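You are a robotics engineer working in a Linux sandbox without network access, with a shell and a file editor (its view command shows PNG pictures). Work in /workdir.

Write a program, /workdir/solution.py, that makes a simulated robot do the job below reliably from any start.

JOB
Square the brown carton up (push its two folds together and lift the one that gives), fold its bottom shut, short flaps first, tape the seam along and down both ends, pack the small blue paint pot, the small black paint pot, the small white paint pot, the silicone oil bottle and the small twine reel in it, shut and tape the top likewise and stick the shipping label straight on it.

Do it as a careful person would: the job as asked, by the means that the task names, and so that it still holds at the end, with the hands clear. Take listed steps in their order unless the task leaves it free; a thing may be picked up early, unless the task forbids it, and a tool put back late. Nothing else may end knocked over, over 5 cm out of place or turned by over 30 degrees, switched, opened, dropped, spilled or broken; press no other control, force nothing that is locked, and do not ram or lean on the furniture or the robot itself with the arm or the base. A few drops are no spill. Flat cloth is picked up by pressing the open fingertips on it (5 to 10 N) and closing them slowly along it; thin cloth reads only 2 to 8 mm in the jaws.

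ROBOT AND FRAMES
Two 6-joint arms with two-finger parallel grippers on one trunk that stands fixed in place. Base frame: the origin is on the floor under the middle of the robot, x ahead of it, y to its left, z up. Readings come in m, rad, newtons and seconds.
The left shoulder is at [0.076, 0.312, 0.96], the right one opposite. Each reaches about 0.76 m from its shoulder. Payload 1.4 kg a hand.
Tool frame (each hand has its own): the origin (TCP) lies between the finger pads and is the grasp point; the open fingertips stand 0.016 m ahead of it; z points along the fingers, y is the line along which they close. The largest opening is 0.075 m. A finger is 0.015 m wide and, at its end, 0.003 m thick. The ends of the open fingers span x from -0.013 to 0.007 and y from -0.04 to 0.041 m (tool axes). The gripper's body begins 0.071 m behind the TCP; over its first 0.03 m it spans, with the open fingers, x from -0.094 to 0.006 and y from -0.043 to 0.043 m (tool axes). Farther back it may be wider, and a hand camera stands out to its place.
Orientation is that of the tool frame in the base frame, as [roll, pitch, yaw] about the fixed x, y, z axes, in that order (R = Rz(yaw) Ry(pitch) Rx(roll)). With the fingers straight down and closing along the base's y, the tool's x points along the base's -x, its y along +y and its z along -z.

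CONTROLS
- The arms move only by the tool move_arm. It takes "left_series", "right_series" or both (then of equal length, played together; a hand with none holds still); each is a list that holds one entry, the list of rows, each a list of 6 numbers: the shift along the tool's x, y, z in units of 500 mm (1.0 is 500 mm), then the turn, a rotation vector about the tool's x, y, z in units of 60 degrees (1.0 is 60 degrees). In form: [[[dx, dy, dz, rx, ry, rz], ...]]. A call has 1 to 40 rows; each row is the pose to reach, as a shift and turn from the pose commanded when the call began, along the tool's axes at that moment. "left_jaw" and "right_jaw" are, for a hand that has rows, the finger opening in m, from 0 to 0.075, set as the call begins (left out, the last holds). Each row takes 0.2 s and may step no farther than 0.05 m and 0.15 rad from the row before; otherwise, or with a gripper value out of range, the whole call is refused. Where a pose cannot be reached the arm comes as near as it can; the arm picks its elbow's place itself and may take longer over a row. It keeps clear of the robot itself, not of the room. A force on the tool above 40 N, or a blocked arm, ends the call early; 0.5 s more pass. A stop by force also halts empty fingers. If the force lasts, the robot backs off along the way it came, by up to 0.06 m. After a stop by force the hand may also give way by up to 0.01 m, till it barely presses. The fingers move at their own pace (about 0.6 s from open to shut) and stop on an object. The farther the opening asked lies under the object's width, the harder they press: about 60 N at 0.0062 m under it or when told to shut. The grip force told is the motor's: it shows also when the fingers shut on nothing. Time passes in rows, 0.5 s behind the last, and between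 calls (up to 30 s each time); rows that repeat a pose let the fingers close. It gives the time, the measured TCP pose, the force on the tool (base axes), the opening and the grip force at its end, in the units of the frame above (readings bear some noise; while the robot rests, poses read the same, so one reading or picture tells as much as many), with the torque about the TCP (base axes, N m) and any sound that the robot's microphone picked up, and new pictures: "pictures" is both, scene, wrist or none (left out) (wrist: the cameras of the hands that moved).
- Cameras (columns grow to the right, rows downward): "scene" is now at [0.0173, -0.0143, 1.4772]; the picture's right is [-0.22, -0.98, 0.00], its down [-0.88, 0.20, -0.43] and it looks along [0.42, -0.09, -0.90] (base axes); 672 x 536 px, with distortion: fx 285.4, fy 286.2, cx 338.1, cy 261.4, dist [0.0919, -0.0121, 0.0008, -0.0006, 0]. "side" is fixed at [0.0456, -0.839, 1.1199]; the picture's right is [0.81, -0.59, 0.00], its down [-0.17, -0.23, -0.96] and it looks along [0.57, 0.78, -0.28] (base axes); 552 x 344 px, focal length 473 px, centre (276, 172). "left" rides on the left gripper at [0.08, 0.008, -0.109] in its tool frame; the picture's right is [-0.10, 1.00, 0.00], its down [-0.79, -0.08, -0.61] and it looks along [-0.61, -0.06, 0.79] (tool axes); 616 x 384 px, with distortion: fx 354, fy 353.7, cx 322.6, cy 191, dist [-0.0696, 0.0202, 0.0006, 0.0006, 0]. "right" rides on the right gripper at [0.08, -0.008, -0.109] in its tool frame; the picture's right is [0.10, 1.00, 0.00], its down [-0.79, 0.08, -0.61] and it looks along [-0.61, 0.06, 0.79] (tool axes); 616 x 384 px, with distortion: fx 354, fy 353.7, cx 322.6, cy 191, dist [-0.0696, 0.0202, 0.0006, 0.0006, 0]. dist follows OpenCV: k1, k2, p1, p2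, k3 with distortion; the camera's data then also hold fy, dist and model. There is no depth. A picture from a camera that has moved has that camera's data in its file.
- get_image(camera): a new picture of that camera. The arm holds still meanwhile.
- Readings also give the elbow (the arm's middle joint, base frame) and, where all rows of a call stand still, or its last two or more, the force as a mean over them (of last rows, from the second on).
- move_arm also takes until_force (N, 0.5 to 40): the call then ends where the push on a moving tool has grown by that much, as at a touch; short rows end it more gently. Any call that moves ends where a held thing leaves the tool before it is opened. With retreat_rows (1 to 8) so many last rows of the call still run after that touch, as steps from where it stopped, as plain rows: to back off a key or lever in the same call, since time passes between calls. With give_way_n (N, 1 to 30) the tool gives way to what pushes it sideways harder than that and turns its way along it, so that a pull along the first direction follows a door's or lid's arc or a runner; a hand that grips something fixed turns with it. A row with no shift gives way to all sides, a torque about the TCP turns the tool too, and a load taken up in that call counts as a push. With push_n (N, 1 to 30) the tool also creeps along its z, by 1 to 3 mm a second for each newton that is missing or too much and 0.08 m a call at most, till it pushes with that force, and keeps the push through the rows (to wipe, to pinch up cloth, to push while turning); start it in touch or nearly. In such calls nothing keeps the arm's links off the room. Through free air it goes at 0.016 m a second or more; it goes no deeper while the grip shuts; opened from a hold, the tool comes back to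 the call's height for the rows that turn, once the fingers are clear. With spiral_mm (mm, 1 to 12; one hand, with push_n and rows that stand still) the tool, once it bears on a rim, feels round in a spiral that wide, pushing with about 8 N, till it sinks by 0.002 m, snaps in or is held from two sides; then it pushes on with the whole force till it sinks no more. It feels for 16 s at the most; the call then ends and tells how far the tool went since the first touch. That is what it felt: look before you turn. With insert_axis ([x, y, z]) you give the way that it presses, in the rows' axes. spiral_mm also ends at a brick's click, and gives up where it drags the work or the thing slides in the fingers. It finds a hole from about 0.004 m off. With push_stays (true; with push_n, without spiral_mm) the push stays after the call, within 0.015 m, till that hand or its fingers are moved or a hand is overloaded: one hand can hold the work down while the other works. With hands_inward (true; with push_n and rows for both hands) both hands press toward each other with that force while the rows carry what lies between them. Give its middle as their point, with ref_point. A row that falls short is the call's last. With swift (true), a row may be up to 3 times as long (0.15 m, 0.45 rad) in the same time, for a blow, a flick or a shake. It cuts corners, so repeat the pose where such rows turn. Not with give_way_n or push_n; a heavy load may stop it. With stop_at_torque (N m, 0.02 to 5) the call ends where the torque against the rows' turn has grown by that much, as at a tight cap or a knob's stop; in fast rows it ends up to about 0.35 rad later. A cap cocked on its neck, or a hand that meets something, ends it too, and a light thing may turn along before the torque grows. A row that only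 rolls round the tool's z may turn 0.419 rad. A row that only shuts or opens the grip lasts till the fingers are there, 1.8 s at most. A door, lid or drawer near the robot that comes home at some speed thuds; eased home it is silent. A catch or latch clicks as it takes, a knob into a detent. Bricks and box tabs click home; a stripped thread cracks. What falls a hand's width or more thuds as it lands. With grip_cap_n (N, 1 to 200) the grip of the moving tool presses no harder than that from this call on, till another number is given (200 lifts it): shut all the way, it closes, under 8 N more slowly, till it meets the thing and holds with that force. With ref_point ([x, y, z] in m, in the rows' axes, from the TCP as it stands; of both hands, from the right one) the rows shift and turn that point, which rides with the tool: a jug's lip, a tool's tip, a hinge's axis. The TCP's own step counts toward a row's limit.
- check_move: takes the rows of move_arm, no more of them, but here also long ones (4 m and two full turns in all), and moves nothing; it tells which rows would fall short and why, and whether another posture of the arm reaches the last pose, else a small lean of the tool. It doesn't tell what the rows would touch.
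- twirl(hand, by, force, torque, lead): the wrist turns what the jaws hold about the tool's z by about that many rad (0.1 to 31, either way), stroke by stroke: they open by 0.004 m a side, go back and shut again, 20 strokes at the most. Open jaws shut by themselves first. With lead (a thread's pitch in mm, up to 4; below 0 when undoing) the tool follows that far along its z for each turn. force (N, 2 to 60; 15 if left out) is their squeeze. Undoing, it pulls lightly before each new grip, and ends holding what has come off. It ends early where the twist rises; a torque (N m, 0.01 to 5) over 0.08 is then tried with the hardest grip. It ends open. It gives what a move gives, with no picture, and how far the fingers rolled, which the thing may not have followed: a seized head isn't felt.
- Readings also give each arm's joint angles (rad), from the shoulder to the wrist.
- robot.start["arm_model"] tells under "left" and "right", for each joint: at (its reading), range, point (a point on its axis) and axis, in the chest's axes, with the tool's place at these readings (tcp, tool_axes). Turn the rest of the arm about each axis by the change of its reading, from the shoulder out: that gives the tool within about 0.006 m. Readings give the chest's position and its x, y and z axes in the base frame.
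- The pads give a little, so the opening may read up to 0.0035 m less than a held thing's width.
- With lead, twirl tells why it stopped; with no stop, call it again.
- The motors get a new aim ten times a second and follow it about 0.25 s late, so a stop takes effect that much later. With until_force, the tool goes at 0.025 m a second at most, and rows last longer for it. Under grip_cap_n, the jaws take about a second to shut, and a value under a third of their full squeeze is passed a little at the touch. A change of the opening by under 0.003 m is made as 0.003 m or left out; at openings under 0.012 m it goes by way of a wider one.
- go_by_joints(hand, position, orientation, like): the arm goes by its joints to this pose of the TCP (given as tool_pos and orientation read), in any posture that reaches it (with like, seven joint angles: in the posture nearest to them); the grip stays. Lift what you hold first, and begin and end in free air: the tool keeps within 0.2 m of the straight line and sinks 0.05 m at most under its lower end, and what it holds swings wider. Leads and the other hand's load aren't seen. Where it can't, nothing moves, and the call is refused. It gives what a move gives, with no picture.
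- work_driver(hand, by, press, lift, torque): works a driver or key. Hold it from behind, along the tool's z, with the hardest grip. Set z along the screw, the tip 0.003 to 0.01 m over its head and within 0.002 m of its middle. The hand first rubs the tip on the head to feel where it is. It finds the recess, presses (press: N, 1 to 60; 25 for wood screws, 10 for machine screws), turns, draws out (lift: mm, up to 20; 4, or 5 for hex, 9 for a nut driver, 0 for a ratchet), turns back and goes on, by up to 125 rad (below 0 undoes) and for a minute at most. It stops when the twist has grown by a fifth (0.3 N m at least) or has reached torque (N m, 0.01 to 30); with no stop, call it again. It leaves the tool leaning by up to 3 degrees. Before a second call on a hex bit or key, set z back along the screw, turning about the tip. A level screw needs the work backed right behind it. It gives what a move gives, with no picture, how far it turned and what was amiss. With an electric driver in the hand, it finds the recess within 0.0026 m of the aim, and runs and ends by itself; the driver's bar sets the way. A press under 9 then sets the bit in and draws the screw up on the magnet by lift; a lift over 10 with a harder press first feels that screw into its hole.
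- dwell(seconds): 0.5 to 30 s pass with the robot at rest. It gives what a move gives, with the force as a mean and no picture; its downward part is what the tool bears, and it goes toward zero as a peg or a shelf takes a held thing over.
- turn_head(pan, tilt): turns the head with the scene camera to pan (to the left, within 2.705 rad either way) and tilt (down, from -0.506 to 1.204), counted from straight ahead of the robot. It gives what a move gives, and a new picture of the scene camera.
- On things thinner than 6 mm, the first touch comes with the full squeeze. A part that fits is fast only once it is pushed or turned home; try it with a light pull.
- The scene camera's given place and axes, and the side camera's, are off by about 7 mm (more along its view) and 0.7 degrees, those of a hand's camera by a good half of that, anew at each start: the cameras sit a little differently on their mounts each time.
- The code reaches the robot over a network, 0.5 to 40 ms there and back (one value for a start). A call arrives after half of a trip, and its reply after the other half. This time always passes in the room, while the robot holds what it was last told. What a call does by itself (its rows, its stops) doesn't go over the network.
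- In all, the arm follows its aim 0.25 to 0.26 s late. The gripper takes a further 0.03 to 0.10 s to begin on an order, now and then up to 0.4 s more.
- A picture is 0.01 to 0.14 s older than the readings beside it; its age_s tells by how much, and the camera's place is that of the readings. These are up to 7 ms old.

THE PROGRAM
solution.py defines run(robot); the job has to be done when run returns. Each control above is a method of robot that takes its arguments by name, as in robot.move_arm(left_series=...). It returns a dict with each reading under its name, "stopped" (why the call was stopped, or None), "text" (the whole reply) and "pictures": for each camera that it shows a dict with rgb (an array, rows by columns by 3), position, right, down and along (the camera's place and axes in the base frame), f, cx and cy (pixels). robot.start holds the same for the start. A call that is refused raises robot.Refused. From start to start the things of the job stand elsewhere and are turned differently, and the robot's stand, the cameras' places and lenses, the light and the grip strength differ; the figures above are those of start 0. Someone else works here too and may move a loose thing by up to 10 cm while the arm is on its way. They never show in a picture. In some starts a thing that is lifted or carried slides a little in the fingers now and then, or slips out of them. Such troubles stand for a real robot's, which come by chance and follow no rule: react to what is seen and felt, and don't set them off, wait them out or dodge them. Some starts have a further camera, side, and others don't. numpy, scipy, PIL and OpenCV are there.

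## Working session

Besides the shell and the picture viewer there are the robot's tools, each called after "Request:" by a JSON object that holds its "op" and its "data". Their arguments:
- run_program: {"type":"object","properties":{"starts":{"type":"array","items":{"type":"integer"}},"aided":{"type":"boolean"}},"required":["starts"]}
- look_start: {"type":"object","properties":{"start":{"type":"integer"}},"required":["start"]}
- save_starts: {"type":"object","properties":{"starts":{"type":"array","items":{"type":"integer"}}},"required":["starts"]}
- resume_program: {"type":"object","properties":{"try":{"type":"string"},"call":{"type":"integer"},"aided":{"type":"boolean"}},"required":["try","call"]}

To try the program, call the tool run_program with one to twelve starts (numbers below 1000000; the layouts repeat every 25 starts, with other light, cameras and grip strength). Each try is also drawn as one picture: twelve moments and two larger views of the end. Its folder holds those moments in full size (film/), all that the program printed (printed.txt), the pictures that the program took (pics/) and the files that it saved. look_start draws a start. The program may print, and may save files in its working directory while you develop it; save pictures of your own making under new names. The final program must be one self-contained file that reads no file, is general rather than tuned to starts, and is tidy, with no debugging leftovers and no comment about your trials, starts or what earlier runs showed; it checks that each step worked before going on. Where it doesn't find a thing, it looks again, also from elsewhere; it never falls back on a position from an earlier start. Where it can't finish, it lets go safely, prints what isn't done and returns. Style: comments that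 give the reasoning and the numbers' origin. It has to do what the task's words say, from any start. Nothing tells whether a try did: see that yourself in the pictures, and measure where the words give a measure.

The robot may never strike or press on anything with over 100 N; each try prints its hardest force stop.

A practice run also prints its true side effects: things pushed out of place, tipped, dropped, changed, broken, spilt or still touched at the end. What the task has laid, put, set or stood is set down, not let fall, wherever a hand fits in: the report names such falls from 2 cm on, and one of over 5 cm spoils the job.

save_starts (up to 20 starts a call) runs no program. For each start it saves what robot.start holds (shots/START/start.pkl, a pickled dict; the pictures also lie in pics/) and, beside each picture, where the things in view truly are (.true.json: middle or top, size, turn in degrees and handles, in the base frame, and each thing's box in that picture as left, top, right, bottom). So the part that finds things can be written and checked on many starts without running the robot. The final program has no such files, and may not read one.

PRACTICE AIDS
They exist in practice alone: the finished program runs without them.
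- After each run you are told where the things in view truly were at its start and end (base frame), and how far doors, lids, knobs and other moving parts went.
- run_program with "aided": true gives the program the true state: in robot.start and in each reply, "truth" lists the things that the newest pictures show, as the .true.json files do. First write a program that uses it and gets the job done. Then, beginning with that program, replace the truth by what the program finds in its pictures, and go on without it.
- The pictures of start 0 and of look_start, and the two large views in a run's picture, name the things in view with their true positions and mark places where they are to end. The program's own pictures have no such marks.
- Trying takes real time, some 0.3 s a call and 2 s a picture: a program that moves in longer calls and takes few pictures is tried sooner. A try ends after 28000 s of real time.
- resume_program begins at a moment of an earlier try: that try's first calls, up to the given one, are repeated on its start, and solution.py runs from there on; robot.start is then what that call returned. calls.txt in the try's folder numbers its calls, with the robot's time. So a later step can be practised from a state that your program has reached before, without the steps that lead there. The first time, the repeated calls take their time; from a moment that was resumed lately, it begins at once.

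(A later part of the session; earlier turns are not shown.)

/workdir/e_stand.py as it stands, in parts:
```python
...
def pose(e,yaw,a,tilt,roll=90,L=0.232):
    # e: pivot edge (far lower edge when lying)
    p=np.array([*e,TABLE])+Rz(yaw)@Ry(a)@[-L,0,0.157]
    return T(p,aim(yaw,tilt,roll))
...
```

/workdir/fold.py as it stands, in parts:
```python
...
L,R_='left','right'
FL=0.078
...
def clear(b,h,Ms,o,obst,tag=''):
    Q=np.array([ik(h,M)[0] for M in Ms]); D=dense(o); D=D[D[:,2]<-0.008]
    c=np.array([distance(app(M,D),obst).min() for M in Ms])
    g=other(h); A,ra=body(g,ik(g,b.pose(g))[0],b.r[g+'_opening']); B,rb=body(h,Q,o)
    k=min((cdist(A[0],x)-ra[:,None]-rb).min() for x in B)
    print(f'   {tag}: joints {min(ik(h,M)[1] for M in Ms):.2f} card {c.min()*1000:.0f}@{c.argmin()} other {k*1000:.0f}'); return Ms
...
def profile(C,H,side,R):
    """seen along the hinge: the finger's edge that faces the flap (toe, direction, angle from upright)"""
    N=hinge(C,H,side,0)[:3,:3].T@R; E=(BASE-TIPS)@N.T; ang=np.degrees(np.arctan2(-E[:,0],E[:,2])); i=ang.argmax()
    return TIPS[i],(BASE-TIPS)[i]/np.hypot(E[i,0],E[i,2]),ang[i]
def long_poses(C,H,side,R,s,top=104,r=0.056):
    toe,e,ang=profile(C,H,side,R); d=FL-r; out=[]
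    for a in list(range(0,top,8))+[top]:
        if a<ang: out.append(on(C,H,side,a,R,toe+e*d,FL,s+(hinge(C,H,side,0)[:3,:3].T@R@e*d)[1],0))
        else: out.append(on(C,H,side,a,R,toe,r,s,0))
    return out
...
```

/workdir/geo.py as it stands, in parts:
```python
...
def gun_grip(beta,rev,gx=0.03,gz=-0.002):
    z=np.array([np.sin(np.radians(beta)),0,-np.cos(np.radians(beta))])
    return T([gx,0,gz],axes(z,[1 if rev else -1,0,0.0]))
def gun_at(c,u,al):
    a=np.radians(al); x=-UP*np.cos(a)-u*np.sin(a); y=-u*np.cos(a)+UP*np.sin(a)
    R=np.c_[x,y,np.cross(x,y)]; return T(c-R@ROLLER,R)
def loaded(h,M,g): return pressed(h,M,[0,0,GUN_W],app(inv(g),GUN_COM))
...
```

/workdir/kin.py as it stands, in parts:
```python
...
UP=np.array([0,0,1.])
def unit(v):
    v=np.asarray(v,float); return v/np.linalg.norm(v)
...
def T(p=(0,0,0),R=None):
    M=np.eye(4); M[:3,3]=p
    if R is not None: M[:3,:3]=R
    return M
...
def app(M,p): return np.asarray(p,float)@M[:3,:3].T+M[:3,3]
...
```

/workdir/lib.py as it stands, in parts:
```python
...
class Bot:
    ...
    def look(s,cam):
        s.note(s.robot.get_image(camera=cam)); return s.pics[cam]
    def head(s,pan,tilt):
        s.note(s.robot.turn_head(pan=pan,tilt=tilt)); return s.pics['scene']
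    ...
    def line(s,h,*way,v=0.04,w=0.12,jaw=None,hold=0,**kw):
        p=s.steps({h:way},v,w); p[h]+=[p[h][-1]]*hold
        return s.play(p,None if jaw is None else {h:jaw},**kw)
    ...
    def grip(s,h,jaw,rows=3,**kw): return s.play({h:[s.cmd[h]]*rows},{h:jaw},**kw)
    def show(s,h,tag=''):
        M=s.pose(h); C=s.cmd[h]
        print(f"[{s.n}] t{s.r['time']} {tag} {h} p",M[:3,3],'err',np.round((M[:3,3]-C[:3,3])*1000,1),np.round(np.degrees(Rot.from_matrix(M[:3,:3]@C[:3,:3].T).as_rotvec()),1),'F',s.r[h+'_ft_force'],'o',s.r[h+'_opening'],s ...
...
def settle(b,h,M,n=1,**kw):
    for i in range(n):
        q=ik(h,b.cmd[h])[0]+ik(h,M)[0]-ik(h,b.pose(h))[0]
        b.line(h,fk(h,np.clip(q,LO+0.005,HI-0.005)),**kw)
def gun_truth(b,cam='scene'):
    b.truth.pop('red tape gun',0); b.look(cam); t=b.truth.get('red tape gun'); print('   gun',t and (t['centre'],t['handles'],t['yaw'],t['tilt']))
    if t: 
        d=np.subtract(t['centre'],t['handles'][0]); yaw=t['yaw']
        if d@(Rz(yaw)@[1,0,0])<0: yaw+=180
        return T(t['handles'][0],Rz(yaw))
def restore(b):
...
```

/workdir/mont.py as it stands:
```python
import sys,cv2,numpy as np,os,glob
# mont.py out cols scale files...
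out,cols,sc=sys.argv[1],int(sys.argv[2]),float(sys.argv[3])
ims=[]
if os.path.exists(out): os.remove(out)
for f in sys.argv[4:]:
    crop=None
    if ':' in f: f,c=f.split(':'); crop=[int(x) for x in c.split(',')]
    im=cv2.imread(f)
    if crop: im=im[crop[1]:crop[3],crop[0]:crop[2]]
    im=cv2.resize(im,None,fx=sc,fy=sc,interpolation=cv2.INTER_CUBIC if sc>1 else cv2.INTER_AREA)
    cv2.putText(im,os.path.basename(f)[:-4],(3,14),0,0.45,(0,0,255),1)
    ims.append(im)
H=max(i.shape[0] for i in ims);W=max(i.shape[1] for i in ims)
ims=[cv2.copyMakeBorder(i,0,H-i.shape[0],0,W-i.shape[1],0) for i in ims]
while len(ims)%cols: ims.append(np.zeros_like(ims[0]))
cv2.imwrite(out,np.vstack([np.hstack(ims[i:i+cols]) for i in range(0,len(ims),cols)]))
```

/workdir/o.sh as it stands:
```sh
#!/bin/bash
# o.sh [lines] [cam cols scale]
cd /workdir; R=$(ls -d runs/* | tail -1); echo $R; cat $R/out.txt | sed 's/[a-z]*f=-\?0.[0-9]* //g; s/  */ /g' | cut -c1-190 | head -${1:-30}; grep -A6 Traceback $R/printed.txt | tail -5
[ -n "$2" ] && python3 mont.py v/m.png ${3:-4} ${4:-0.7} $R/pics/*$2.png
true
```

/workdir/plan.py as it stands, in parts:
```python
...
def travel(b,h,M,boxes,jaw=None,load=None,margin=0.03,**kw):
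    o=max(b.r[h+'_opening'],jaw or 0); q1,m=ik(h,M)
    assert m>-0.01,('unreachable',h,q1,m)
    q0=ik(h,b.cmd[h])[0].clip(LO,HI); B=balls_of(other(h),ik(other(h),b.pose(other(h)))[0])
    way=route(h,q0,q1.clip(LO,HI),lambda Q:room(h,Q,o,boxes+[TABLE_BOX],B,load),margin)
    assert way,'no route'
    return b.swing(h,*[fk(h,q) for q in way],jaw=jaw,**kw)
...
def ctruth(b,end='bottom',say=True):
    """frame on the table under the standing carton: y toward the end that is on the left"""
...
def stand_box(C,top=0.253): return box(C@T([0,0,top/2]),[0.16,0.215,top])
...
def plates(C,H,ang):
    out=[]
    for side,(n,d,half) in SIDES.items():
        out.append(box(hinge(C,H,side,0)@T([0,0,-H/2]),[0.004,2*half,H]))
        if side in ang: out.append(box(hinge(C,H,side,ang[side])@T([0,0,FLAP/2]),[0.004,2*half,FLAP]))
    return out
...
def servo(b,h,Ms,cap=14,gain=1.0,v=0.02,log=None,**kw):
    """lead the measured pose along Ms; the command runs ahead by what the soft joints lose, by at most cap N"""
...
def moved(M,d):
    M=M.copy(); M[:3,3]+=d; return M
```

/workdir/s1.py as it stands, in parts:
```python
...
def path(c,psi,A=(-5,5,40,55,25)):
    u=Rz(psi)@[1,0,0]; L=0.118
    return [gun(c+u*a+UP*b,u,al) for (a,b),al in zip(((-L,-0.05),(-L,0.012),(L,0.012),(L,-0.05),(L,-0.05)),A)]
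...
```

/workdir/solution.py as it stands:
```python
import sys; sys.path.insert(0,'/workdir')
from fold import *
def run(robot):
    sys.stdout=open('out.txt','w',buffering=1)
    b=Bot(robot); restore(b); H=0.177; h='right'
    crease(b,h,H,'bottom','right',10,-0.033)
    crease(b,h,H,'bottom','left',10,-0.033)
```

```bash
cd /workdir && cat runs/010_start15/solution.py; cat s1.py; ls runs/010_start15 runs/011_start15; cat runs/011_start15/solution.py | head -50
```

```text
import sys; sys.path.insert(0,'/workdir')
from lib import *
from geo import *
def run(robot):
    sys.stdout=open('out.txt','w',buffering=1)
    b=Bot(robot); h='right'
    b.swing(h,T([0.2,-0.55,0.95],DOWN)); b.head(-0.4,1.0)
    G=gun_truth(b); g=gun_grip(0,0)
    b.swing(h,moved(G@g,[0,0,0.08])); b.line(h,G@g,v=0.02); settle(b,h,G@g); b.grip(h,0); b.show(h)
    mid=T([0.1,0,0]); G2=T(app(G,[0.1,0,0])+[0.0,-0.02,0],Rz(58))@inv(mid)
    b.line(h,loaded(h,moved(G@g,[0,0,0.04]),g),loaded(h,moved(G2@g,[0,0,0.04]),g),G2@g,v=0.02); b.show(h)
    b.grip(h,0.07); b.line(h,moved(G2@g,[0,0,0.08])); G2=gun_truth(b) if 0 else G2
    g=gun_grip(15,1,0.02); print(ik(h,G2@g))
    b.swing(h,moved(G2@g,[0,0,0.08]),pictures='wrist'); G3=gun_truth(b,'right'); print(G2,G3)
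    if G3 is not None: G2=G3
    b.line(h,G2@g,v=0.02); settle(b,h,G2@g); b.grip(h,0); b.show(h)
    b.line(h,loaded(h,moved(G2@g,[0,0,0.12]),g),v=0.02)
    u=Rz(105)@[1,0,0]; c=np.array([0.50,-0.33,0.752+0.012])
    A=gun_at(c+[0,0,0.06],u,30)@g
    b.swing(h,loaded(h,moved(A,[0,0,0.05]),g),loaded(h,A,g)); settle(b,h,A); b.show(h); gun_truth(b); print(A@inv(g),app(A@inv(g),[0.093,0.019,0]))
    L=T([0.43,-0.06,0.745],aim(-45,35,60))@T([0,0,-0.016]); print(ik('left',L))
    b.swing('left',moved(L,[0,0,0.12]),jaw=0.03); b.line('left',L,pressed('left',L,[0,0,-10]),v=0.02); b.show('left'); b.look('side')
from geo import *
ROLLER=np.array([0.234,-0.032,0])
def grip(beta,rev,gx=0.03):
    z=np.array([np.sin(np.radians(beta)),0,-np.cos(np.radians(beta))])
    return T([gx,0,0],axes(z,[1 if rev else -1,0,0.0]))
def gun(c,u,al):
    a=np.radians(al); x=-UP*np.cos(a)-u*np.sin(a); y=-u*np.cos(a)+UP*np.sin(a)
    R=np.c_[x,y,np.cross(x,y)]; return T(c-R@ROLLER,R)
def path(c,psi,A=(-5,5,40,55,25)):
    u=Rz(psi)@[1,0,0]; L=0.118
    return [gun(c+u*a+UP*b,u,al) for (a,b),al in zip(((-L,-0.05),(-L,0.012),(L,0.012),(L,-0.05),(L,-0.05)),A)]
if __name__=='__main__':
  for h in ('right','left'):
   for rev in (0,1):
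    res=[]
    for beta in (-20,0,15,30,45,55):
      for psi in range(-180,180,15):
        ms=[min(ik(h,G@grip(beta,rev))[1] for G in path(np.array([x,y,z]),psi)) for x,y in ((0.36,-0.1),(0.36,-0.2),(0.45,-0.12),(0.47,-0.27)) for z in (0.841,0.917)]
        res.append((min(ms),beta,psi,np.round(ms,2)))
    res.sort(key=lambda r:-r[0])
    print(h,rev)
    for r in res[:7]: print('  ',round(r[0],2),*r[1:])
runs/010_start15:
calls.txt
film
film.png
log.pkl
out.txt
pics
printed.txt
solution.py

runs/011_start15:
calls.txt
film
film.png
log.pkl
out.txt
pics
printed.txt
solution.py
import sys; sys.path.insert(0,'/workdir')
from lib import *
from geo import *
def run(robot):
    sys.stdout=open('out.txt','w',buffering=1)
    b=Bot(robot); h='right'; restore(b)
    g=gun_grip(15,1,0.02)
    u=Rz(105)@[1,0,0]; c=np.array([0.50,-0.33,0.752+0.012])
    A=lambda s,z,al:gun_at(c+u*s+UP*z,u,al)@g
    off=ik(h,b.cmd[h])[0]-ik(h,A(0,0.06,30))[0]; print(off)
    def go(s,z,al,**k):
        r=b.line(h,fk(h,ik(h,A(s,z,al))[0]+off),v=0.015,w=0.06,**k)
        P=b.pose(h)@inv(g); print('roller',(s,z,al),np.round((app(P,ROLLER)-c)@np.c_[u,np.cross(UP,u),UP]*1000),b.r['right_ft_force'],b.r['right_wrist_torque'],[l for l in r['text'].split('\n') if 'sound' in l or 'hear' in l])
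    for z in (0.02,0,-0.02,-0.04): go(0,z,30)
    b.look('side')
    for s in (0.03,0.06,0.10): go(s,-0.04,30)
    b.look('side')
    go(0.10,0.02,30);go(0.12,0.04,30); b.look('side')
    go(0.13,0.03,0); b.look('side')
    go(0.14,0.02,-25); b.look('side')
    go(0.15,0.02,-45); b.look('side')
    go(0.17,0.06,-45); b.look('side')
```

```bash
cd /workdir && cat >> fold.py <<'EOF'
def fold_long(b,h,H,end,side,R,s=0,top=104):
    C=ctruth(b,end); A=long_poses(C,H,side,C[:3,:3]@R,s,top)
    travel(b,h,moved(A[0],UP*0.035),[stand_box(C,H+FL)],jaw=0,margin=0.015)
    clear(b,h,A,0,plates(C,H,{}),side)
    servo(b,h,[moved(A[0],UP*0.012)]+A[:8],cap=10); ctruth(b,end); b.look('side')
    servo(b,h,A[8:]+A[-1:],cap=18); ctruth(b,end); b.look('side')
    b.line(h,A[-1],A[8],moved(A[5],UP*0.06),v=0.02)
def hold_poses(C,H,y,R): return [(T(app(C,[0,y,H+0.002+0.054*np.cos(np.radians(a))]),C[:3,:3]@R)@T(-HEEL),2*(HW-0.054*np.sin(np.radians(a)))-0.003) for a in (45,55,65,75,85,91)]
def capture(b,H,end,y=0.05,R=aim(-90,45)):
    C=ctruth(b,end); P=hold_poses(C,H,y,R)
    travel(b,L,moved(P[0][0],UP*0.05),[stand_box(C,H+0.06)],jaw=0.075,margin=0.015)
    clear(b,L,[p[0] for p in P],0.06,plates(C,H,{}),'hold'); servo(b,L,[moved(P[0][0],UP*0.02)]); b.look('left')
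    for M,o in P: servo(b,L,[M],cap=14,jaw=min(o,0.075))
    ctruth(b,end); b.look('side'); b.show(L)
EOF
cat > solution.py <<'EOF'
import sys; sys.path.insert(0,'/workdir')
from fold import *
def run(robot):
    sys.stdout=open('out.txt','w',buffering=1)
    b=Bot(robot); restore(b); H=0.177; h='right'
    C=ctruth(b); travel(b,h,T([0.36,-0.42,1.0],aim(0,45)),[stand_box(C,H+FL)])
    fold_long(b,L,H,'bottom','near',aim(-88,48,-90))
    travel(b,L,T([0.38,0.15,1.03],aim(-45,55)),[stand_box(C,H+FL)])
    fold_long(b,h,H,'bottom','far',aim(-10,38,-90))
    C=ctruth(b); travel(b,h,T([0.36,-0.42,1.0],aim(0,45)),[stand_box(C,H+FL)])
    capture(b,H,'bottom')
EOF
python3 dry.py 039_start15 188 0.404,-0.185,12; grep -v off /tmp/dry/out.txt; tail -1 runs/039_start15/calls.txt | cut -c1-60; python3 -c "
from fold import *
print(profile(np.eye(4),0.1,'near',aim(-88,48,-90)),profile(np.eye(4),0.1,'far',aim(-10,38,-90)))"
```

```text
restored from /workdir/runs/039_start15/log.pkl
   near: joints 0.73 card 18@13 other 140
   far: joints 0.85 card 28@13 other 194
   hold: joints 0.58 card 39@5 other 209
[47] t188.0  left p [ 0.392 -0.129  0.934] err [-0.  0.  0.] [-0.  0.  0.] F [0.1, -0.3, 0.6] o 0.04501644892310974 37.9 
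211 188.0 s get_image
(array([-0.012,  0.003,  0.016]), array([-0.895,  0.292, -1.089]), np.float64(59.20579332275311)) (array([0.006, 0.003, 0.016]), array([ 0.   ,  0.261, -0.975]), np.float64(52.572607022457234))dry ok
```

Request:
{"op": "resume_program", "data": {"try": "runs/039_start15", "call": 211, "aided": true}}

```text
start 15: the program ran to its end; ended at 247 s after 63 calls; force stops 0; side effects: pk carton back bottom is still touched; pk carton front bottom is still touched; picture: runs/040_start15/film.png
truly, at the start (base frame, m): brown carton middle [0.475, -0.122, 0.742], turned -90.0 degrees; small blue paint pot middle [0.383, 0.095, 0.776], turned 95.0 degrees; brown carton inside top [0.43, -0.122, 0.821], turned -90.0 degrees; small black paint pot middle [0.366, 0.171, 0.776], turned 103.0 degrees; small white paint pot middle [0.349, 0.247, 0.776], turned 111.0 degrees; silicone oil bottle middle [0.454, 0.144, 0.783], turned 103.0 degrees; small twine reel middle [0.434, 0.232, 0.772], turned -77.0 degrees; shipping label middle [0.589, 0.14, 0.815], turned -90.0 degrees; brown carton left bottom flap middle [0.389, -0.094, 0.748], turned to 0.0 degrees (shut 90.0, open 0.0); brown carton front bottom flap middle [0.385, -0.122, 0.742], turned to 0.0 degrees (shut 90.0, open 0.0); brown carton left wall middle [0.475, -0.094, 0.748], turned to 2.0 degrees (shut 90.0, open 0.0); brown carton back bottom flap middle [0.385, -0.277, 0.751], turned to 0.0 degrees (shut 90.0, open 0.0); brown carton right bottom flap middle [0.389, -0.305, 0.744], turned to -0.0 degrees (shut 90.0, open 0.0); brown carton back wall middle [0.475, -0.277, 0.751], turned to 178.0 degrees (shut 90.0, open 0.0); brown carton right wall middle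 [0.475, -0.305, 0.744], turned to 2.0 degrees (shut 90.0, open 0.0); brown carton left top flap middle [0.561, -0.094, 0.748], turned to 0.0 degrees (shut 90.0, open 0.0)
truly, at the end (base frame, m): brown carton middle [0.347, -0.22, 0.869], turned -70.0 degrees; small blue paint pot middle [0.383, 0.095, 0.776], turned 95.0 degrees; brown carton inside top [0.421, -0.193, 0.914], turned -70.0 degrees; small black paint pot middle [0.366, 0.171, 0.776], turned 103.0 degrees; small white paint pot middle [0.349, 0.247, 0.776], turned 111.0 degrees; silicone oil bottle middle [0.454, 0.144, 0.783], turned 103.0 degrees; small twine reel middle [0.434, 0.232, 0.772], turned -77.0 degrees; brown carton left bottom flap middle [0.397, -0.133, 0.916], turned to 90.0 degrees (shut 90.0, open 0.0); brown carton back bottom flap middle [0.461, -0.185, 0.919], turned to 90.3 degrees (shut 90.0, open 0.0); brown carton left wall middle [0.385, -0.095, 0.869], turned to 87.5 degrees (shut 90.0, open 0.0); brown carton front bottom flap middle [0.384, -0.206, 0.921], turned to 88.4 degrees (shut 90.0, open 0.0); brown carton back wall middle [0.498, -0.171, 0.869], turned to 92.5 degrees (shut 90.0, open 0.0); brown carton right bottom flap middle [0.447, -0.258, 0.916], turned to 90.0 degrees (shut 90.0, open 0.0); brown carton left top flap middle [0.385, -0.095, 0.783], turned to 0.0 degrees (shut 90.0, open 0.0); brown carton right wall middle [0.459, -0.296, 0.869], turned to 87.5 degrees (shut 90.0, open 0.0); brown carton front top flap middle [0.348, -0.22, 0.779], turned to 1.2 degrees (shut 90.0, open 0.0)
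truly, parts that move: brown carton left bottom flap turns from 90 (shut) to 0 (open) degrees: 0 at the start, -0.4 to 172 on the way, 90 at the end; brown carton front bottom flap turns from 90 (shut) to 0 (open) degrees: 0 at the start, 0 to 90.3 on the way, 88.4 at the end; brown carton left wall turns from 90 (shut) to 0 (open) degrees: 2 at the start, 2 to 92.3 on the way, 87.5 at the end; brown carton back bottom flap turns from 90 (shut) to 0 (open) degrees: 0 at the start, -7.3 to 90.3 on the way, 90.3 at the end; brown carton right bottom flap turns from 90 (shut) to 0 (open) degrees: -0 at the start, -0 to 172 on the way, 90 at the end; brown carton back wall turns from 90 (shut) to 0 (open) degrees: 178 at the start, 87.7 to 178 on the way, 92.5 at the end; brown carton right wall turns from 90 (shut) to 0 (open) degrees: 2 at the start, 2 to 92.3 on the way, 87.5 at the end; brown carton left top flap turns from 90 (shut) to 0 (open) degrees: 0 at the start, 0 to 0 on the way, 0 at the end
```

```bash
cd /workdir && ./o.sh 50; R=$(ls -d runs/* | tail -1); python3 mont.py v/m.png 3 0.7 $R/pics/*side.png $R/pics/*left.png
```

```text
runs/040_start15
restored from /workdir/runs/039_start15/log.pkl
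 C [ 0.404 -0.185 0.916] 12 bb=-3.7 lb=92.8 rb=89.1 lw=87.5 rw=87.5
 C [ 0.404 -0.185 0.916] 12 bb=-3.7 lb=92.8 rb=89.1 rw=87.5
 near: joints 0.72 card 18@13 other 140
 l off [-1. 1. -7.] F [-2.8, 0.7, 5.2]
 C [ 0.435 -0.184 0.916] 17 bb=-3.6 fb=65.0 lb=89.1 rb=89.1 ft=-1.3 lw=90.1 rw=90.1
 l off [ 3. -7. 23.] F [-2.6, 4.7, 20.9]
 C [ 0.449 -0.187 0.916] 18 bb=-3.6 fb=89.5 lb=90.0 rb=90.1 ft=-1.6 lw=92.3 rw=92.3
 C [ 0.451 -0.185 0.916] 20 fb=47.8 lb=89.1 rb=89.6 lw=87.5 rw=87.5
 far: joints 0.71 card 28@13 other 205
 r off [18. 6. 30.] F [1.3, 1.0, 15.1]
 C [ 0.43 -0.194 0.916] 20 bb=14.1 fb=47.8 lb=89.1 rb=89.6 bt=-1.3 lw=87.5 rw=87.5
 r off [6. 3. 9.] F [-0.1, 0.5, 11.8]
 C [ 0.433 -0.193 0.916] 20 bb=88.6 fb=64.2 lb=89.6 rb=89.7 bt=5.4 lw=87.6 rw=87.6
 C [ 0.422 -0.196 0.916] 20 bb=48.6 fb=47.8 lb=89.2 rb=89.6 lw=87.5 rw=87.5
 C [ 0.422 -0.196 0.92 ] 20 bb=48.6 fb=47.8 rb=89.6 ft=1.3 lw=87.5 rw=87.5
 hold: joints 0.51 card 39@5 other 190
 l off [ 1. -0. -1.] F [-1.4, 1.7, -1.6]
 l off [ 5. -6. 7.] F [0.5, -1.8, 2.6]
 l off [ 4. -5. 11.] F [1.0, -1.1, 3.4]
 l off [ 3. -4. 14.] F [1.2, -0.3, 4.6]
 l off [ 2. -4. 16.] F [0.6, 0.1, 6.3]
 l off [ 2. -4. 12.] F [-0.4, 1.0, 8.6]
 l off [ 2. -4. 17.] F [-0.8, 1.6, 10.8]
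 C [ 0.422 -0.196 0.916] 20 bb=90.3 fb=88.4 lb=90.0 rb=90.0 lw=87.5 rw=87.5
[47] t246.9 left p [ 0.404 -0.146 0.951] err [ 24.2 -32.3 77. ] [-11.2 -8.1 -0.6] F [-0.8, 1.6, 10.8] o 0.0448 0.0 
```

View /workdir/v/m.png

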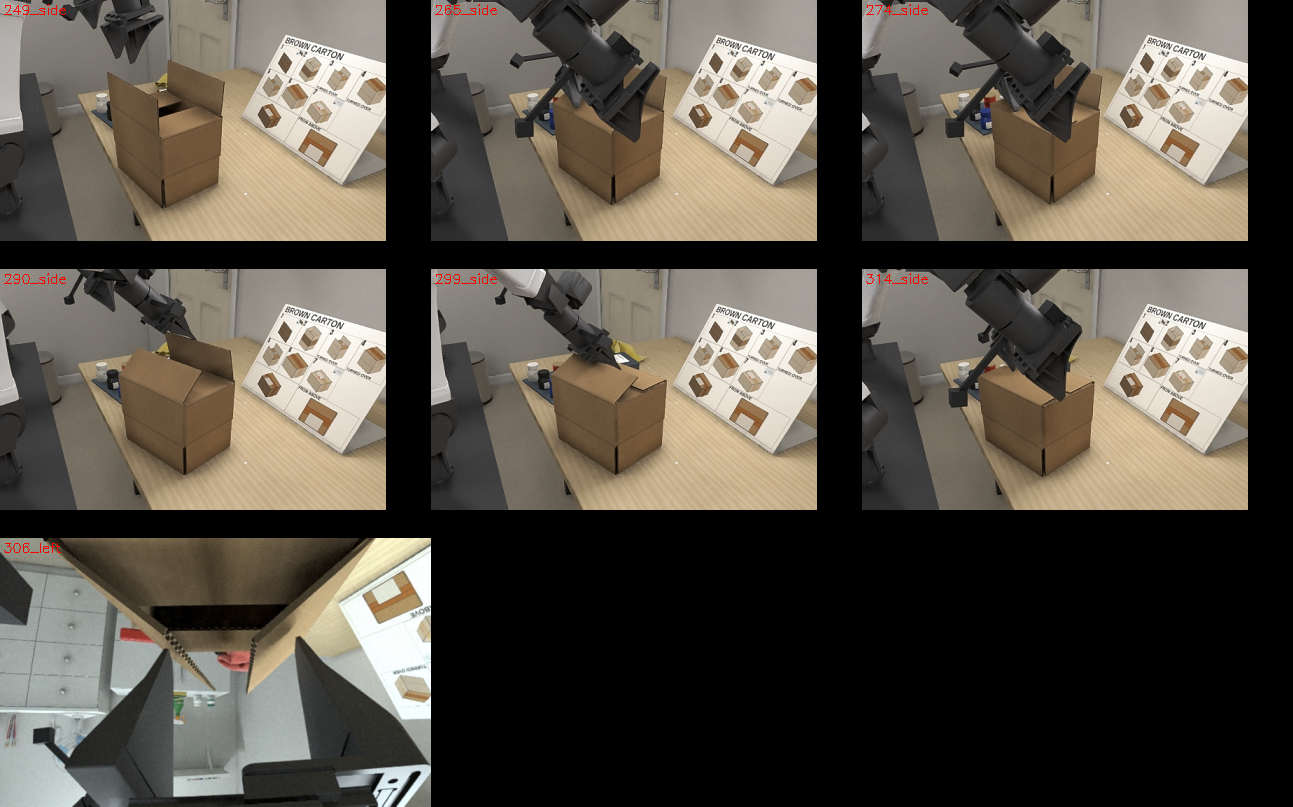

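```bash
cd /workdir && sed -n 4,20p runs/019_start15/solution.py; cat runs/010_start15/out.txt | cut -c1-200 | tail -8; cat runs/011_start15/out.txt | cut -c1-150; python3 - <<'EOF'
from fold import *
for yaw in (10,20,30,45):
    for p in ((0.329,-0.699),(0.36,-0.66),(0.36,-0.6)):
        G=T([*p,0.769],Rz(yaw)); print(yaw,p,[round(min(ik('right',moved(G@g,UP*z))[1] for z in (0,0.06)),2) for g in (gun_grip(0,0),gun_grip(15,0),gun_grip(15,1,0.02),gun_grip(30,1,0.02))])
EOF
python3 mont.py v/m.png 3 0.8 $(ls runs/011_start15/pics/*side.png | sed -n '1p;3p;5p')
```

```text
def run(robot):
    sys.stdout=open('out.txt','w',buffering=1)
    b=Bot(robot); h='right'
    b.swing(h,T([0.2,-0.55,0.95],DOWN)); b.head(-0.4,1.0)
    G=gun_truth(b); g=gun_grip(0,0)
    b.swing(h,moved(G@g,[0,0,0.08])); b.line(h,G@g,v=0.02); settle(b,h,G@g); b.grip(h,0); b.show(h)
    G2=T([0.36,-0.74,0.769],Rz(22))
    b.line(h,loaded(h,moved(G@g,[0,0,0.04]),g),loaded(h,moved(G2@g,[0,0,0.04]),g),G2@g,v=0.02); b.show(h)
    b.grip(h,0.07); b.line(h,moved(G2@g,[0,0,0.08])); gun_truth(b); b.head(-0.25,1.1)
    K=T([0.475,-0.122,0.74],Rz(0))
    def tip(p,R): return K@T(p,R)@T([0.003,0,-0.016])
    RL=lambda t,l:Rx(-t)@Ry(-l)@DOWN
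    RR=lambda t,l=0:Rx(t)@Ry(-l)@DOWN
    at=[0,0,0.016]
    b.play({'left':b.jpath('left',tip([0,0.12,0.12],RL(20,10))),'right':b.jpath('right',tip([0,-0.272,0.12],RR(35)))},{'left':0,'right':0})
    b.line('left',tip([0,0.12,-0.002],RL(20,10)),tip([0,0.04,-0.002],RL(20,10)),v=0.02)
    b.line('left',tip([0,0.06,0.05],RL(30,5)))
[15] t33.8  right p [ 0.482 -0.253  1.025] err [ -9.2  -0.1 -38.6] [0.7 8.  0.2] F [-0.4, -0.5, -3.7] o 0.0218 51.2 
   gun ([0.497, -0.297, 0.965], [[0.471, -0.246, 1.041]], -57.0, 99)
[[ 0.129  0.224 -0.966  0.477]
 [-0.483 -0.837 -0.259 -0.244]
 [-0.866  0.5    0.     1.043]
 [ 0.     0.     0.     1.   ]] [ 0.493 -0.305  0.972]
(array([ 0.857,  0.797,  1.792, -0.057,  1.612, -0.988]), np.float64(1.070878620936215))
[17] t40.1  left p [ 0.429 -0.062  0.782] err [ 46.  -46.   73.9] [-10.1 -11.    0.1] F [-2.9, 2.4, 17.3] o 0.03 0.3 
restored from /workdir/runs/010_start15/log.pkl
[ 0.007 -0.014 -0.014 -0.113  0.019 -0.038]
roller (0, 0.02, 30) [-0.  0. 21.] [-0.6, -0.5, -3.2] [0.27, 0.13, 0.03] []
roller (0, 0, 30) [-1. -7.  9.] [-1.7, 0.0, -1.1] [0.2, 0.11, 0.03] []
roller (0, -0.02, 30) [ -6. -25.   7.] [-0.2, 0.8, 0.7] [0.08, 0.08, -0.05] []
roller (0, -0.04, 30) [ -9. -42.   6.] [-0.3, 0.5, 1.7] [0.02, -0.01, 0.01] []
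roller (0.03, -0.04, 30) [ 18. -41.   6.] [1.5, -0.5, 0.2] [-0.03, -0.17, 0.0] []
roller (0.06, -0.04, 30) [ 47. -38.   6.] [-2.0, -0.8, 1.7] [-0.15, 0.01, -0.05] []
roller (0.1, -0.04, 30) [ 95. -42.   5.] [-0.5, -2.2, -1.0] [-0.05, -0.22, -0.01] []
roller (0.1, 0.02, 30) [94.  1. 16.] [-1.3, -0.8, -5.4] [0.22, 0.13, -0.02] []
roller (0.12, 0.04, 30) [121.  -3.  36.] [1.0, -0.9, -5.9] [0.25, 0.08, 0.01] []
roller (0.13, 0.03, 0) [118.   3.  21.] [-0.9, 0.8, -4.0] [0.03, 0.03, -0.02] []
roller (0.14, 0.02, -25) [123.  -1.   7.] [-1.1, 1.0, -2.8] [-0.13, 0.05, -0.03] []
roller (0.15, 0.02, -45) [130. -10.   2.] [-1.4, 1.1, -3.8] [-0.28, 0.0, 0.01] []
roller (0.17, 0.06, -45) [146. -14.  41.] [1.3, -0.5, -4.7] [-0.26, -0.01, 0.01] []
10 (0.329, -0.699) [np.float64(0.04), np.float64(0.33), np.float64(0.19), np.float64(0.24)]
10 (0.36, -0.66) [np.float64(0.1), np.float64(0.44), np.float64(0.09), np.float64(0.13)]
10 (0.36, -0.6) [np.float64(0.44), np.float64(0.72), np.float64(0.0), np.float64(0.05)]
20 (0.329, -0.699) [np.float64(0.15), np.float64(0.34), np.float64(0.38), np.float64(0.45)]
20 (0.36, -0.66) [np.float64(0.21), np.float64(0.46), np.float64(0.27), np.float64(0.34)]
20 (0.36, -0.6) [np.float64(0.48), np.float64(0.69), np.float64(0.19), np.float64(0.26)]
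30 (0.329, -0.699) [np.float64(0.27), np.float64(0.36), np.float64(0.4), np.float64(0.36)]
30 (0.36, -0.66) [np.float64(0.32), np.float64(0.47), np.float64(0.46), np.float64(0.54)]
30 (0.36, -0.6) [np.float64(0.52), np.float64(0.65), np.float64(0.38), np.float64(0.46)]
45 (0.329, -0.699) [np.float64(0.43), np.float64(0.35), np.float64(0.19), np.float64(0.02)]
45 (0.36, -0.66) [np.float64(0.45), np.float64(0.43), np.float64(0.38), np.float64(0.27)]
45 (0.36, -0.6) [np.float64(0.57), np.float64(0.56), np.float64(0.58), np.float64(0.53)]
```

View /workdir/v/m.png

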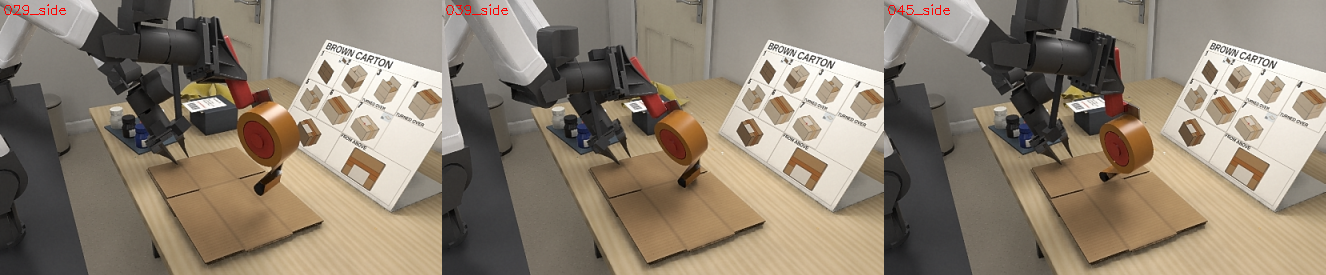

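```bash
cd /workdir && cat > tape.py <<'EOF'
from fold import *
GG=gun_grip(15,1,0.02)
GUN_BALLS=np.array([[x,y,0,r] for x,y,r in ((-0.04,0,0.025),(0,0,0.025),(0.04,0,0.025),(0.125,0.028,0.058),(0.17,0,0.035),(0.225,-0.025,0.032))])
def gun_load(g): return np.c_[app(inv(g),GUN_BALLS[:,:3]),GUN_BALLS[:,3]]
def gun_pick(b,G,g,boxes):
    h=R_; travel(b,h,moved(G@g,UP*0.08),boxes,jaw=0.06); b.line(h,G@g,v=0.02); settle(b,h,G@g); b.grip(h,0); b.show(h)
def tape_path(C,H):
    u=C[:3,1]; at=lambda y,z:app(C,[0,y,z]); r=0.012
    return u,at,r
def roller(b,C,tag=''):
    P=b.pose(R_)@inv(GG); x=inv(C)[:3,:3]@P[:3,0]
    print('  roller',tag,np.round(app(inv(C),app(P,ROLLER))*1000),'al',round(np.degrees(np.arctan2(-x[1],-x[2]))),'F',b.r['right_ft_force'],b.r.get('sound',''))
EOF
cat > solution.py <<'EOF'
import sys; sys.path.insert(0,'/workdir')
from tape import *
def run(robot):
    sys.stdout=open('out.txt','w',buffering=1)
    b=Bot(robot); restore(b); H=0.177; h='right'
    C=T([0.422,-0.196,0.74],Rz(20)); boxes=[stand_box(C,H)]
    G=T([0.329,-0.699,0.769],Rz(-1)); g=gun_grip(15,0); gun_pick(b,G,g,boxes)
    G2=T([0.35,-0.66,0.769],Rz(28))
    b.line(h,loaded(h,moved(G@g,UP*0.04),g),loaded(h,moved(G2@g,UP*0.04),g),G2@g,v=0.02)
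    b.grip(h,0.07); b.line(h,moved(G2@g,UP*0.08)); b.head(-0.5,1.0)
    travel(b,h,moved(G2@GG,UP*0.1),boxes,jaw=0.06); G3=gun_truth(b,'right'); G2=G2 if G3 is None else G3
    gun_pick(b,G2,GG,boxes); b.line(h,loaded(h,moved(G2@GG,UP*0.12),GG),v=0.02); b.head(-0.3,1.0)
    u=C[:3,1]; A=lambda y,z,al:gun_at(app(C,[0,y,z]),u,al)@GG
    print([round(ik(h,A(*p))[1],2) for p in ((-0.16,H-0.05,-5),(-0.118,H,5),(0.118,H+0.012,40),(0.118,H-0.05,55))])
    travel(b,h,loaded(h,A(-0.16,H-0.05,0),GG),boxes,load=gun_load(GG),margin=0.02); servo(b,h,[A(-0.16,H-0.05,0)]*2,cap=12); roller(b,C)
    gun_truth(b); print(app(b.pose(h)@inv(GG),[[0.093,0.019,0],[0,0,0]])); b.look('side'); b.look('left')
    for n,v in b.truth.items():
        if 'tape' in n: print(n,v)
EOF
tail -1 runs/040_start15/calls.txt | cut -c1-40
```

```text
274 246.9 s get_image
```

Request:
{"op": "resume_program", "data": {"try": "runs/040_start15", "call": 274, "aided": true}}

```text
start 15: the program ran to its end; ended at 280 s after 22 calls; force stops 0; side effects: pk carton back bottom is still touched; pk carton front bottom is still touched; pk gun is still touched; picture: runs/041_start15/film.png
truly, at the start (base frame, m): brown carton middle [0.475, -0.122, 0.742], turned -90.0 degrees; small blue paint pot middle [0.383, 0.095, 0.776], turned 95.0 degrees; brown carton inside top [0.43, -0.122, 0.821], turned -90.0 degrees; small black paint pot middle [0.366, 0.171, 0.776], turned 103.0 degrees; small white paint pot middle [0.349, 0.247, 0.776], turned 111.0 degrees; silicone oil bottle middle [0.454, 0.144, 0.783], turned 103.0 degrees; small twine reel middle [0.434, 0.232, 0.772], turned -77.0 degrees; shipping label middle [0.589, 0.14, 0.815], turned -90.0 degrees; brown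 carton left bottom flap middle [0.389, -0.094, 0.748], turned to 0.0 degrees (shut 90.0, open 0.0); brown carton front bottom flap middle [0.385, -0.122, 0.742], turned to 0.0 degrees (shut 90.0, open 0.0); brown carton left wall middle [0.475, -0.094, 0.748], turned to 2.0 degrees (shut 90.0, open 0.0); brown carton back bottom flap middle [0.385, -0.277, 0.751], turned to 0.0 degrees (shut 90.0, open 0.0); brown carton right bottom flap middle [0.389, -0.305, 0.744], turned to -0.0 degrees (shut 90.0, open 0.0); brown carton back wall middle [0.475, -0.277, 0.751], turned to 178.0 degrees (shut 90.0, open 0.0); brown carton right wall middle [0.475, -0.305, 0.744], turned to 2.0 degrees (shut 90.0, open 0.0); brown carton left top flap middle [0.561, -0.094, 0.748], turned to 0.0 degrees (shut 90.0, open 0.0)
truly, at the end (base frame, m): brown carton middle [0.348, -0.22, 0.869], turned -70.0 degrees; small blue paint pot middle [0.383, 0.095, 0.776], turned 95.0 degrees; brown carton inside top [0.422, -0.193, 0.914], turned -70.0 degrees; small black paint pot middle [0.366, 0.171, 0.776], turned 103.0 degrees; small white paint pot middle [0.349, 0.247, 0.776], turned 111.0 degrees; silicone oil bottle middle [0.454, 0.144, 0.783], turned 103.0 degrees; small twine reel middle [0.434, 0.232, 0.772], turned -77.0 degrees; shipping label middle [0.589, 0.14, 0.815], turned -90.0 degrees; brown carton left bottom flap middle [0.398, -0.133, 0.916], turned to 90.0 degrees (shut 90.0, open 0.0); brown carton back bottom flap middle [0.462, -0.185, 0.919], turned to 90.3 degrees (shut 90.0, open 0.0); brown carton left wall middle [0.386, -0.095, 0.869], turned to 87.5 degrees (shut 90.0, open 0.0); brown carton front bottom flap middle [0.385, -0.206, 0.921], turned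 to 88.5 degrees (shut 90.0, open 0.0); red tape gun middle [0.477, -0.391, 1.004], turned 144.0 degrees; brown carton back wall middle [0.499, -0.171, 0.869], turned to 92.5 degrees (shut 90.0, open 0.0); brown carton right bottom flap middle [0.448, -0.258, 0.916], turned to 90.0 degrees (shut 90.0, open 0.0); brown carton left top flap middle [0.386, -0.095, 0.783], turned to 0.0 degrees (shut 90.0, open 0.0)
truly, parts that move: brown carton left bottom flap turns from 90 (shut) to 0 (open) degrees: 0 at the start, 0 to 92.8 on the way, 90 at the end; brown carton front bottom flap turns from 90 (shut) to 0 (open) degrees: 0 at the start, 0 to 90.3 on the way, 88.5 at the end; brown carton left wall turns from 90 (shut) to 0 (open) degrees: 2 at the start, 2 to 92.3 on the way, 87.5 at the end; brown carton back bottom flap turns from 90 (shut) to 0 (open) degrees: 0 at the start, -3.7 to 90.3 on the way, 90.3 at the end; brown carton right bottom flap turns from 90 (shut) to 0 (open) degrees: -0 at the start, -0 to 90.1 on the way, 90 at the end; brown carton back wall turns from 90 (shut) to 0 (open) degrees: 178 at the start, 87.7 to 178 on the way, 92.5 at the end; brown carton right wall turns from 90 (shut) to 0 (open) degrees: 2 at the start, 2 to 92.3 on the way, 87.5 at the end; brown carton left top flap turns from 90 (shut) to 0 (open) degrees: 0 at the start, 0 to 0 on the way, 0 at the end
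```

```bash
cd /workdir && ./o.sh 50; R=$(ls -d runs/* | tail -1); python3 mont.py v/m.png 2 1 $R/pics/*side.png $R/pics/*left.png $R/pics/*right.png $(ls $R/pics/*scene.png | tail -1); tail -1 $R/calls.txt | cut -c1-40
```

```text
runs/041_start15
restored from /workdir/runs/040_start15/log.pkl
[4] t252.8 right p [ 0.358 -0.699 0.765] err [3.2 0.1 8.1] [-0.2 -0.4 -0. ] F [0.5, -0.5, 2.5] o 0.0218 50.9 
 gun ([0.42, -0.607, 0.769], [[0.343, -0.662, 0.769]], 25.0, 0)
[12] t269.4 right p [ 0.36 -0.652 0.766] err [-0.2 -0.8 8.1] [-0.9 -0.1 0.7] F [-1.4, 1.7, 1.1] o 0.0218 51.4 
[np.float64(0.73), np.float64(1.0), np.float64(0.55), np.float64(0.4)]
 r off [ 0. 1. -1.] F [1.5, -0.4, -4.1]
 roller [ 0. -158. 126.] al 0 F [1.5, -0.4, -4.1] 
 gun ([0.477, -0.391, 1.004], [[0.48, -0.38, 1.099]], 144.0, 86)
[[ 0.494 -0.393 1.007]
 [ 0.488 -0.375 1.1 ]]
red tape gun {'name': 'red tape gun', 'centre': [0.477, -0.391, 1.004], 'size': [0.307, 0.125, 0.058], 'yaw': 144.0, 'tilt': 86, 'foot_top_z': [0.845, 1.164], 'handles': [[0.48, -0.38, 1.099
296 280.0 s get_image
```

View /workdir/v/m.png

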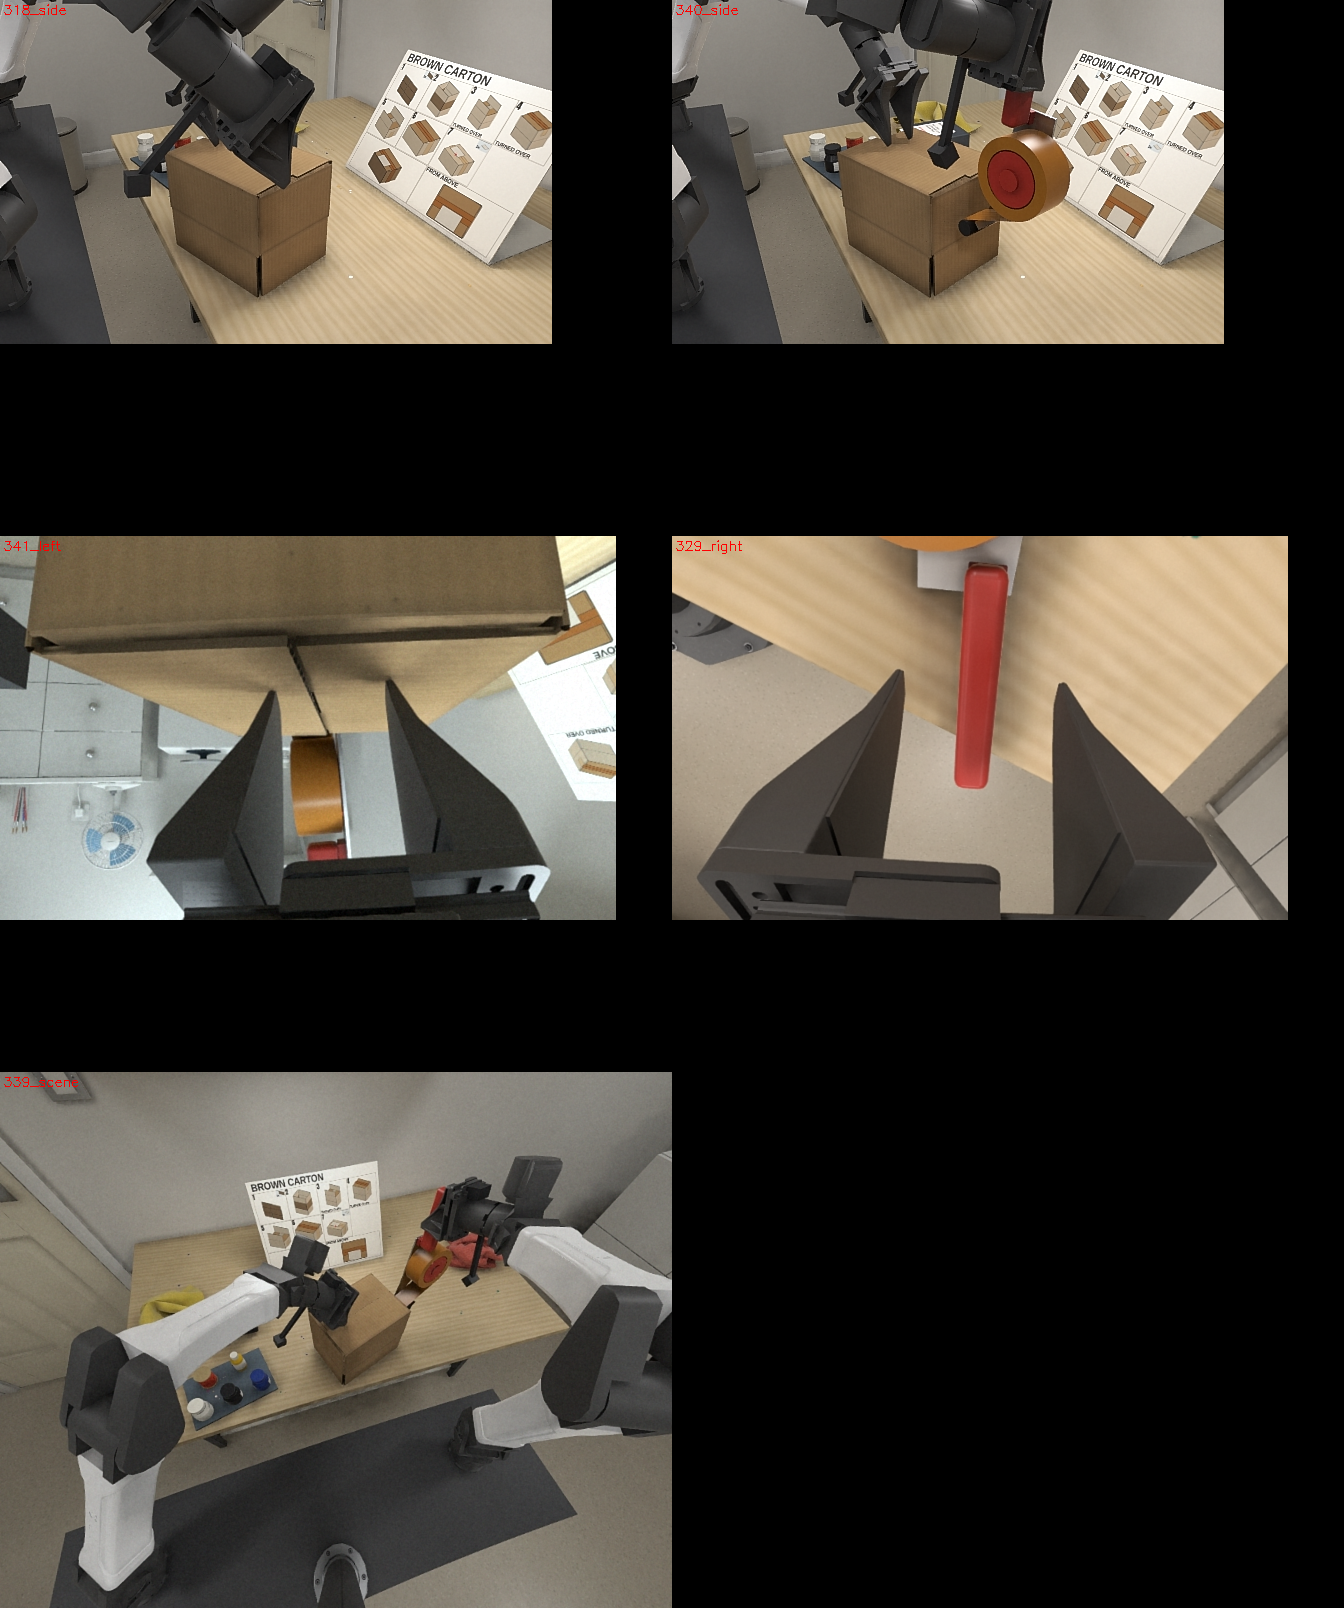

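```bash
cd /workdir && cat >> tape.py <<'EOF'
def true_grip(b,g):
    b.truth.pop('red tape gun',0); b.look('scene'); t=b.truth.get('red tape gun')
    if not t: print('   gun not seen'); return g
    G=b.pose(R_)@inv(g); a=unit(G[:3,:3]@[0.093,0.019,0]); c=unit(np.subtract(t['centre'],t['handles'][0]))
    G2=T(t['handles'][0],Rot.from_rotvec(np.cross(a,c)).as_matrix()@G[:3,:3])
    print('   roller true - thought',np.round((app(G2,ROLLER)-app(G,ROLLER))*1000)); return inv(G2)@b.pose(R_)
EOF
sed -i 's/def roller(b,C,tag=..):/def roller(b,C,GG,tag=""):/' tape.py
cat > solution.py <<'EOF'
import sys; sys.path.insert(0,'/workdir')
from tape import *
def run(robot):
    sys.stdout=open('out.txt','w',buffering=1)
    b=Bot(robot); restore(b); H=0.177; h='right'
    C=T([0.422,-0.196,0.74],Rz(20)); g=true_grip(b,GG)
    u=C[:3,1]; A=lambda y,z,al:gun_at(app(C,[0,y,z]),u,al)@g
    def go(*ps,cap=14):
        servo(b,h,[A(*p) for p in ps],cap=cap,v=0.01); roller(b,C,g,ps[-1])
    go((-0.14,H-0.055,0),(-0.13,H-0.055,0)); g=true_grip(b,g)
    go((-0.12,H-0.055,0),(-0.112,H-0.055,0),(-0.108,H-0.055,0)); ctruth(b); b.look('side')
    go((-0.108,H-0.04,0),(-0.108,H-0.025,0),(-0.11,H-0.01,0)); ctruth(b); b.look('side')
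    go((-0.112,H+0.003,2),(-0.106,H+0.012,5),(-0.09,H+0.012,8)); ctruth(b); b.look('side'); g=true_grip(b,g)
    go((-0.07,H+0.011,12),(-0.05,H+0.01,15),(-0.03,H+0.01,18)); ctruth(b); b.look('side'); b.look('left'); g=true_grip(b,g)
    print([(n,v) for n,v in b.truth.items() if 'tape' in n and 'gun' not in n])
EOF
```

```text
(no output)
```

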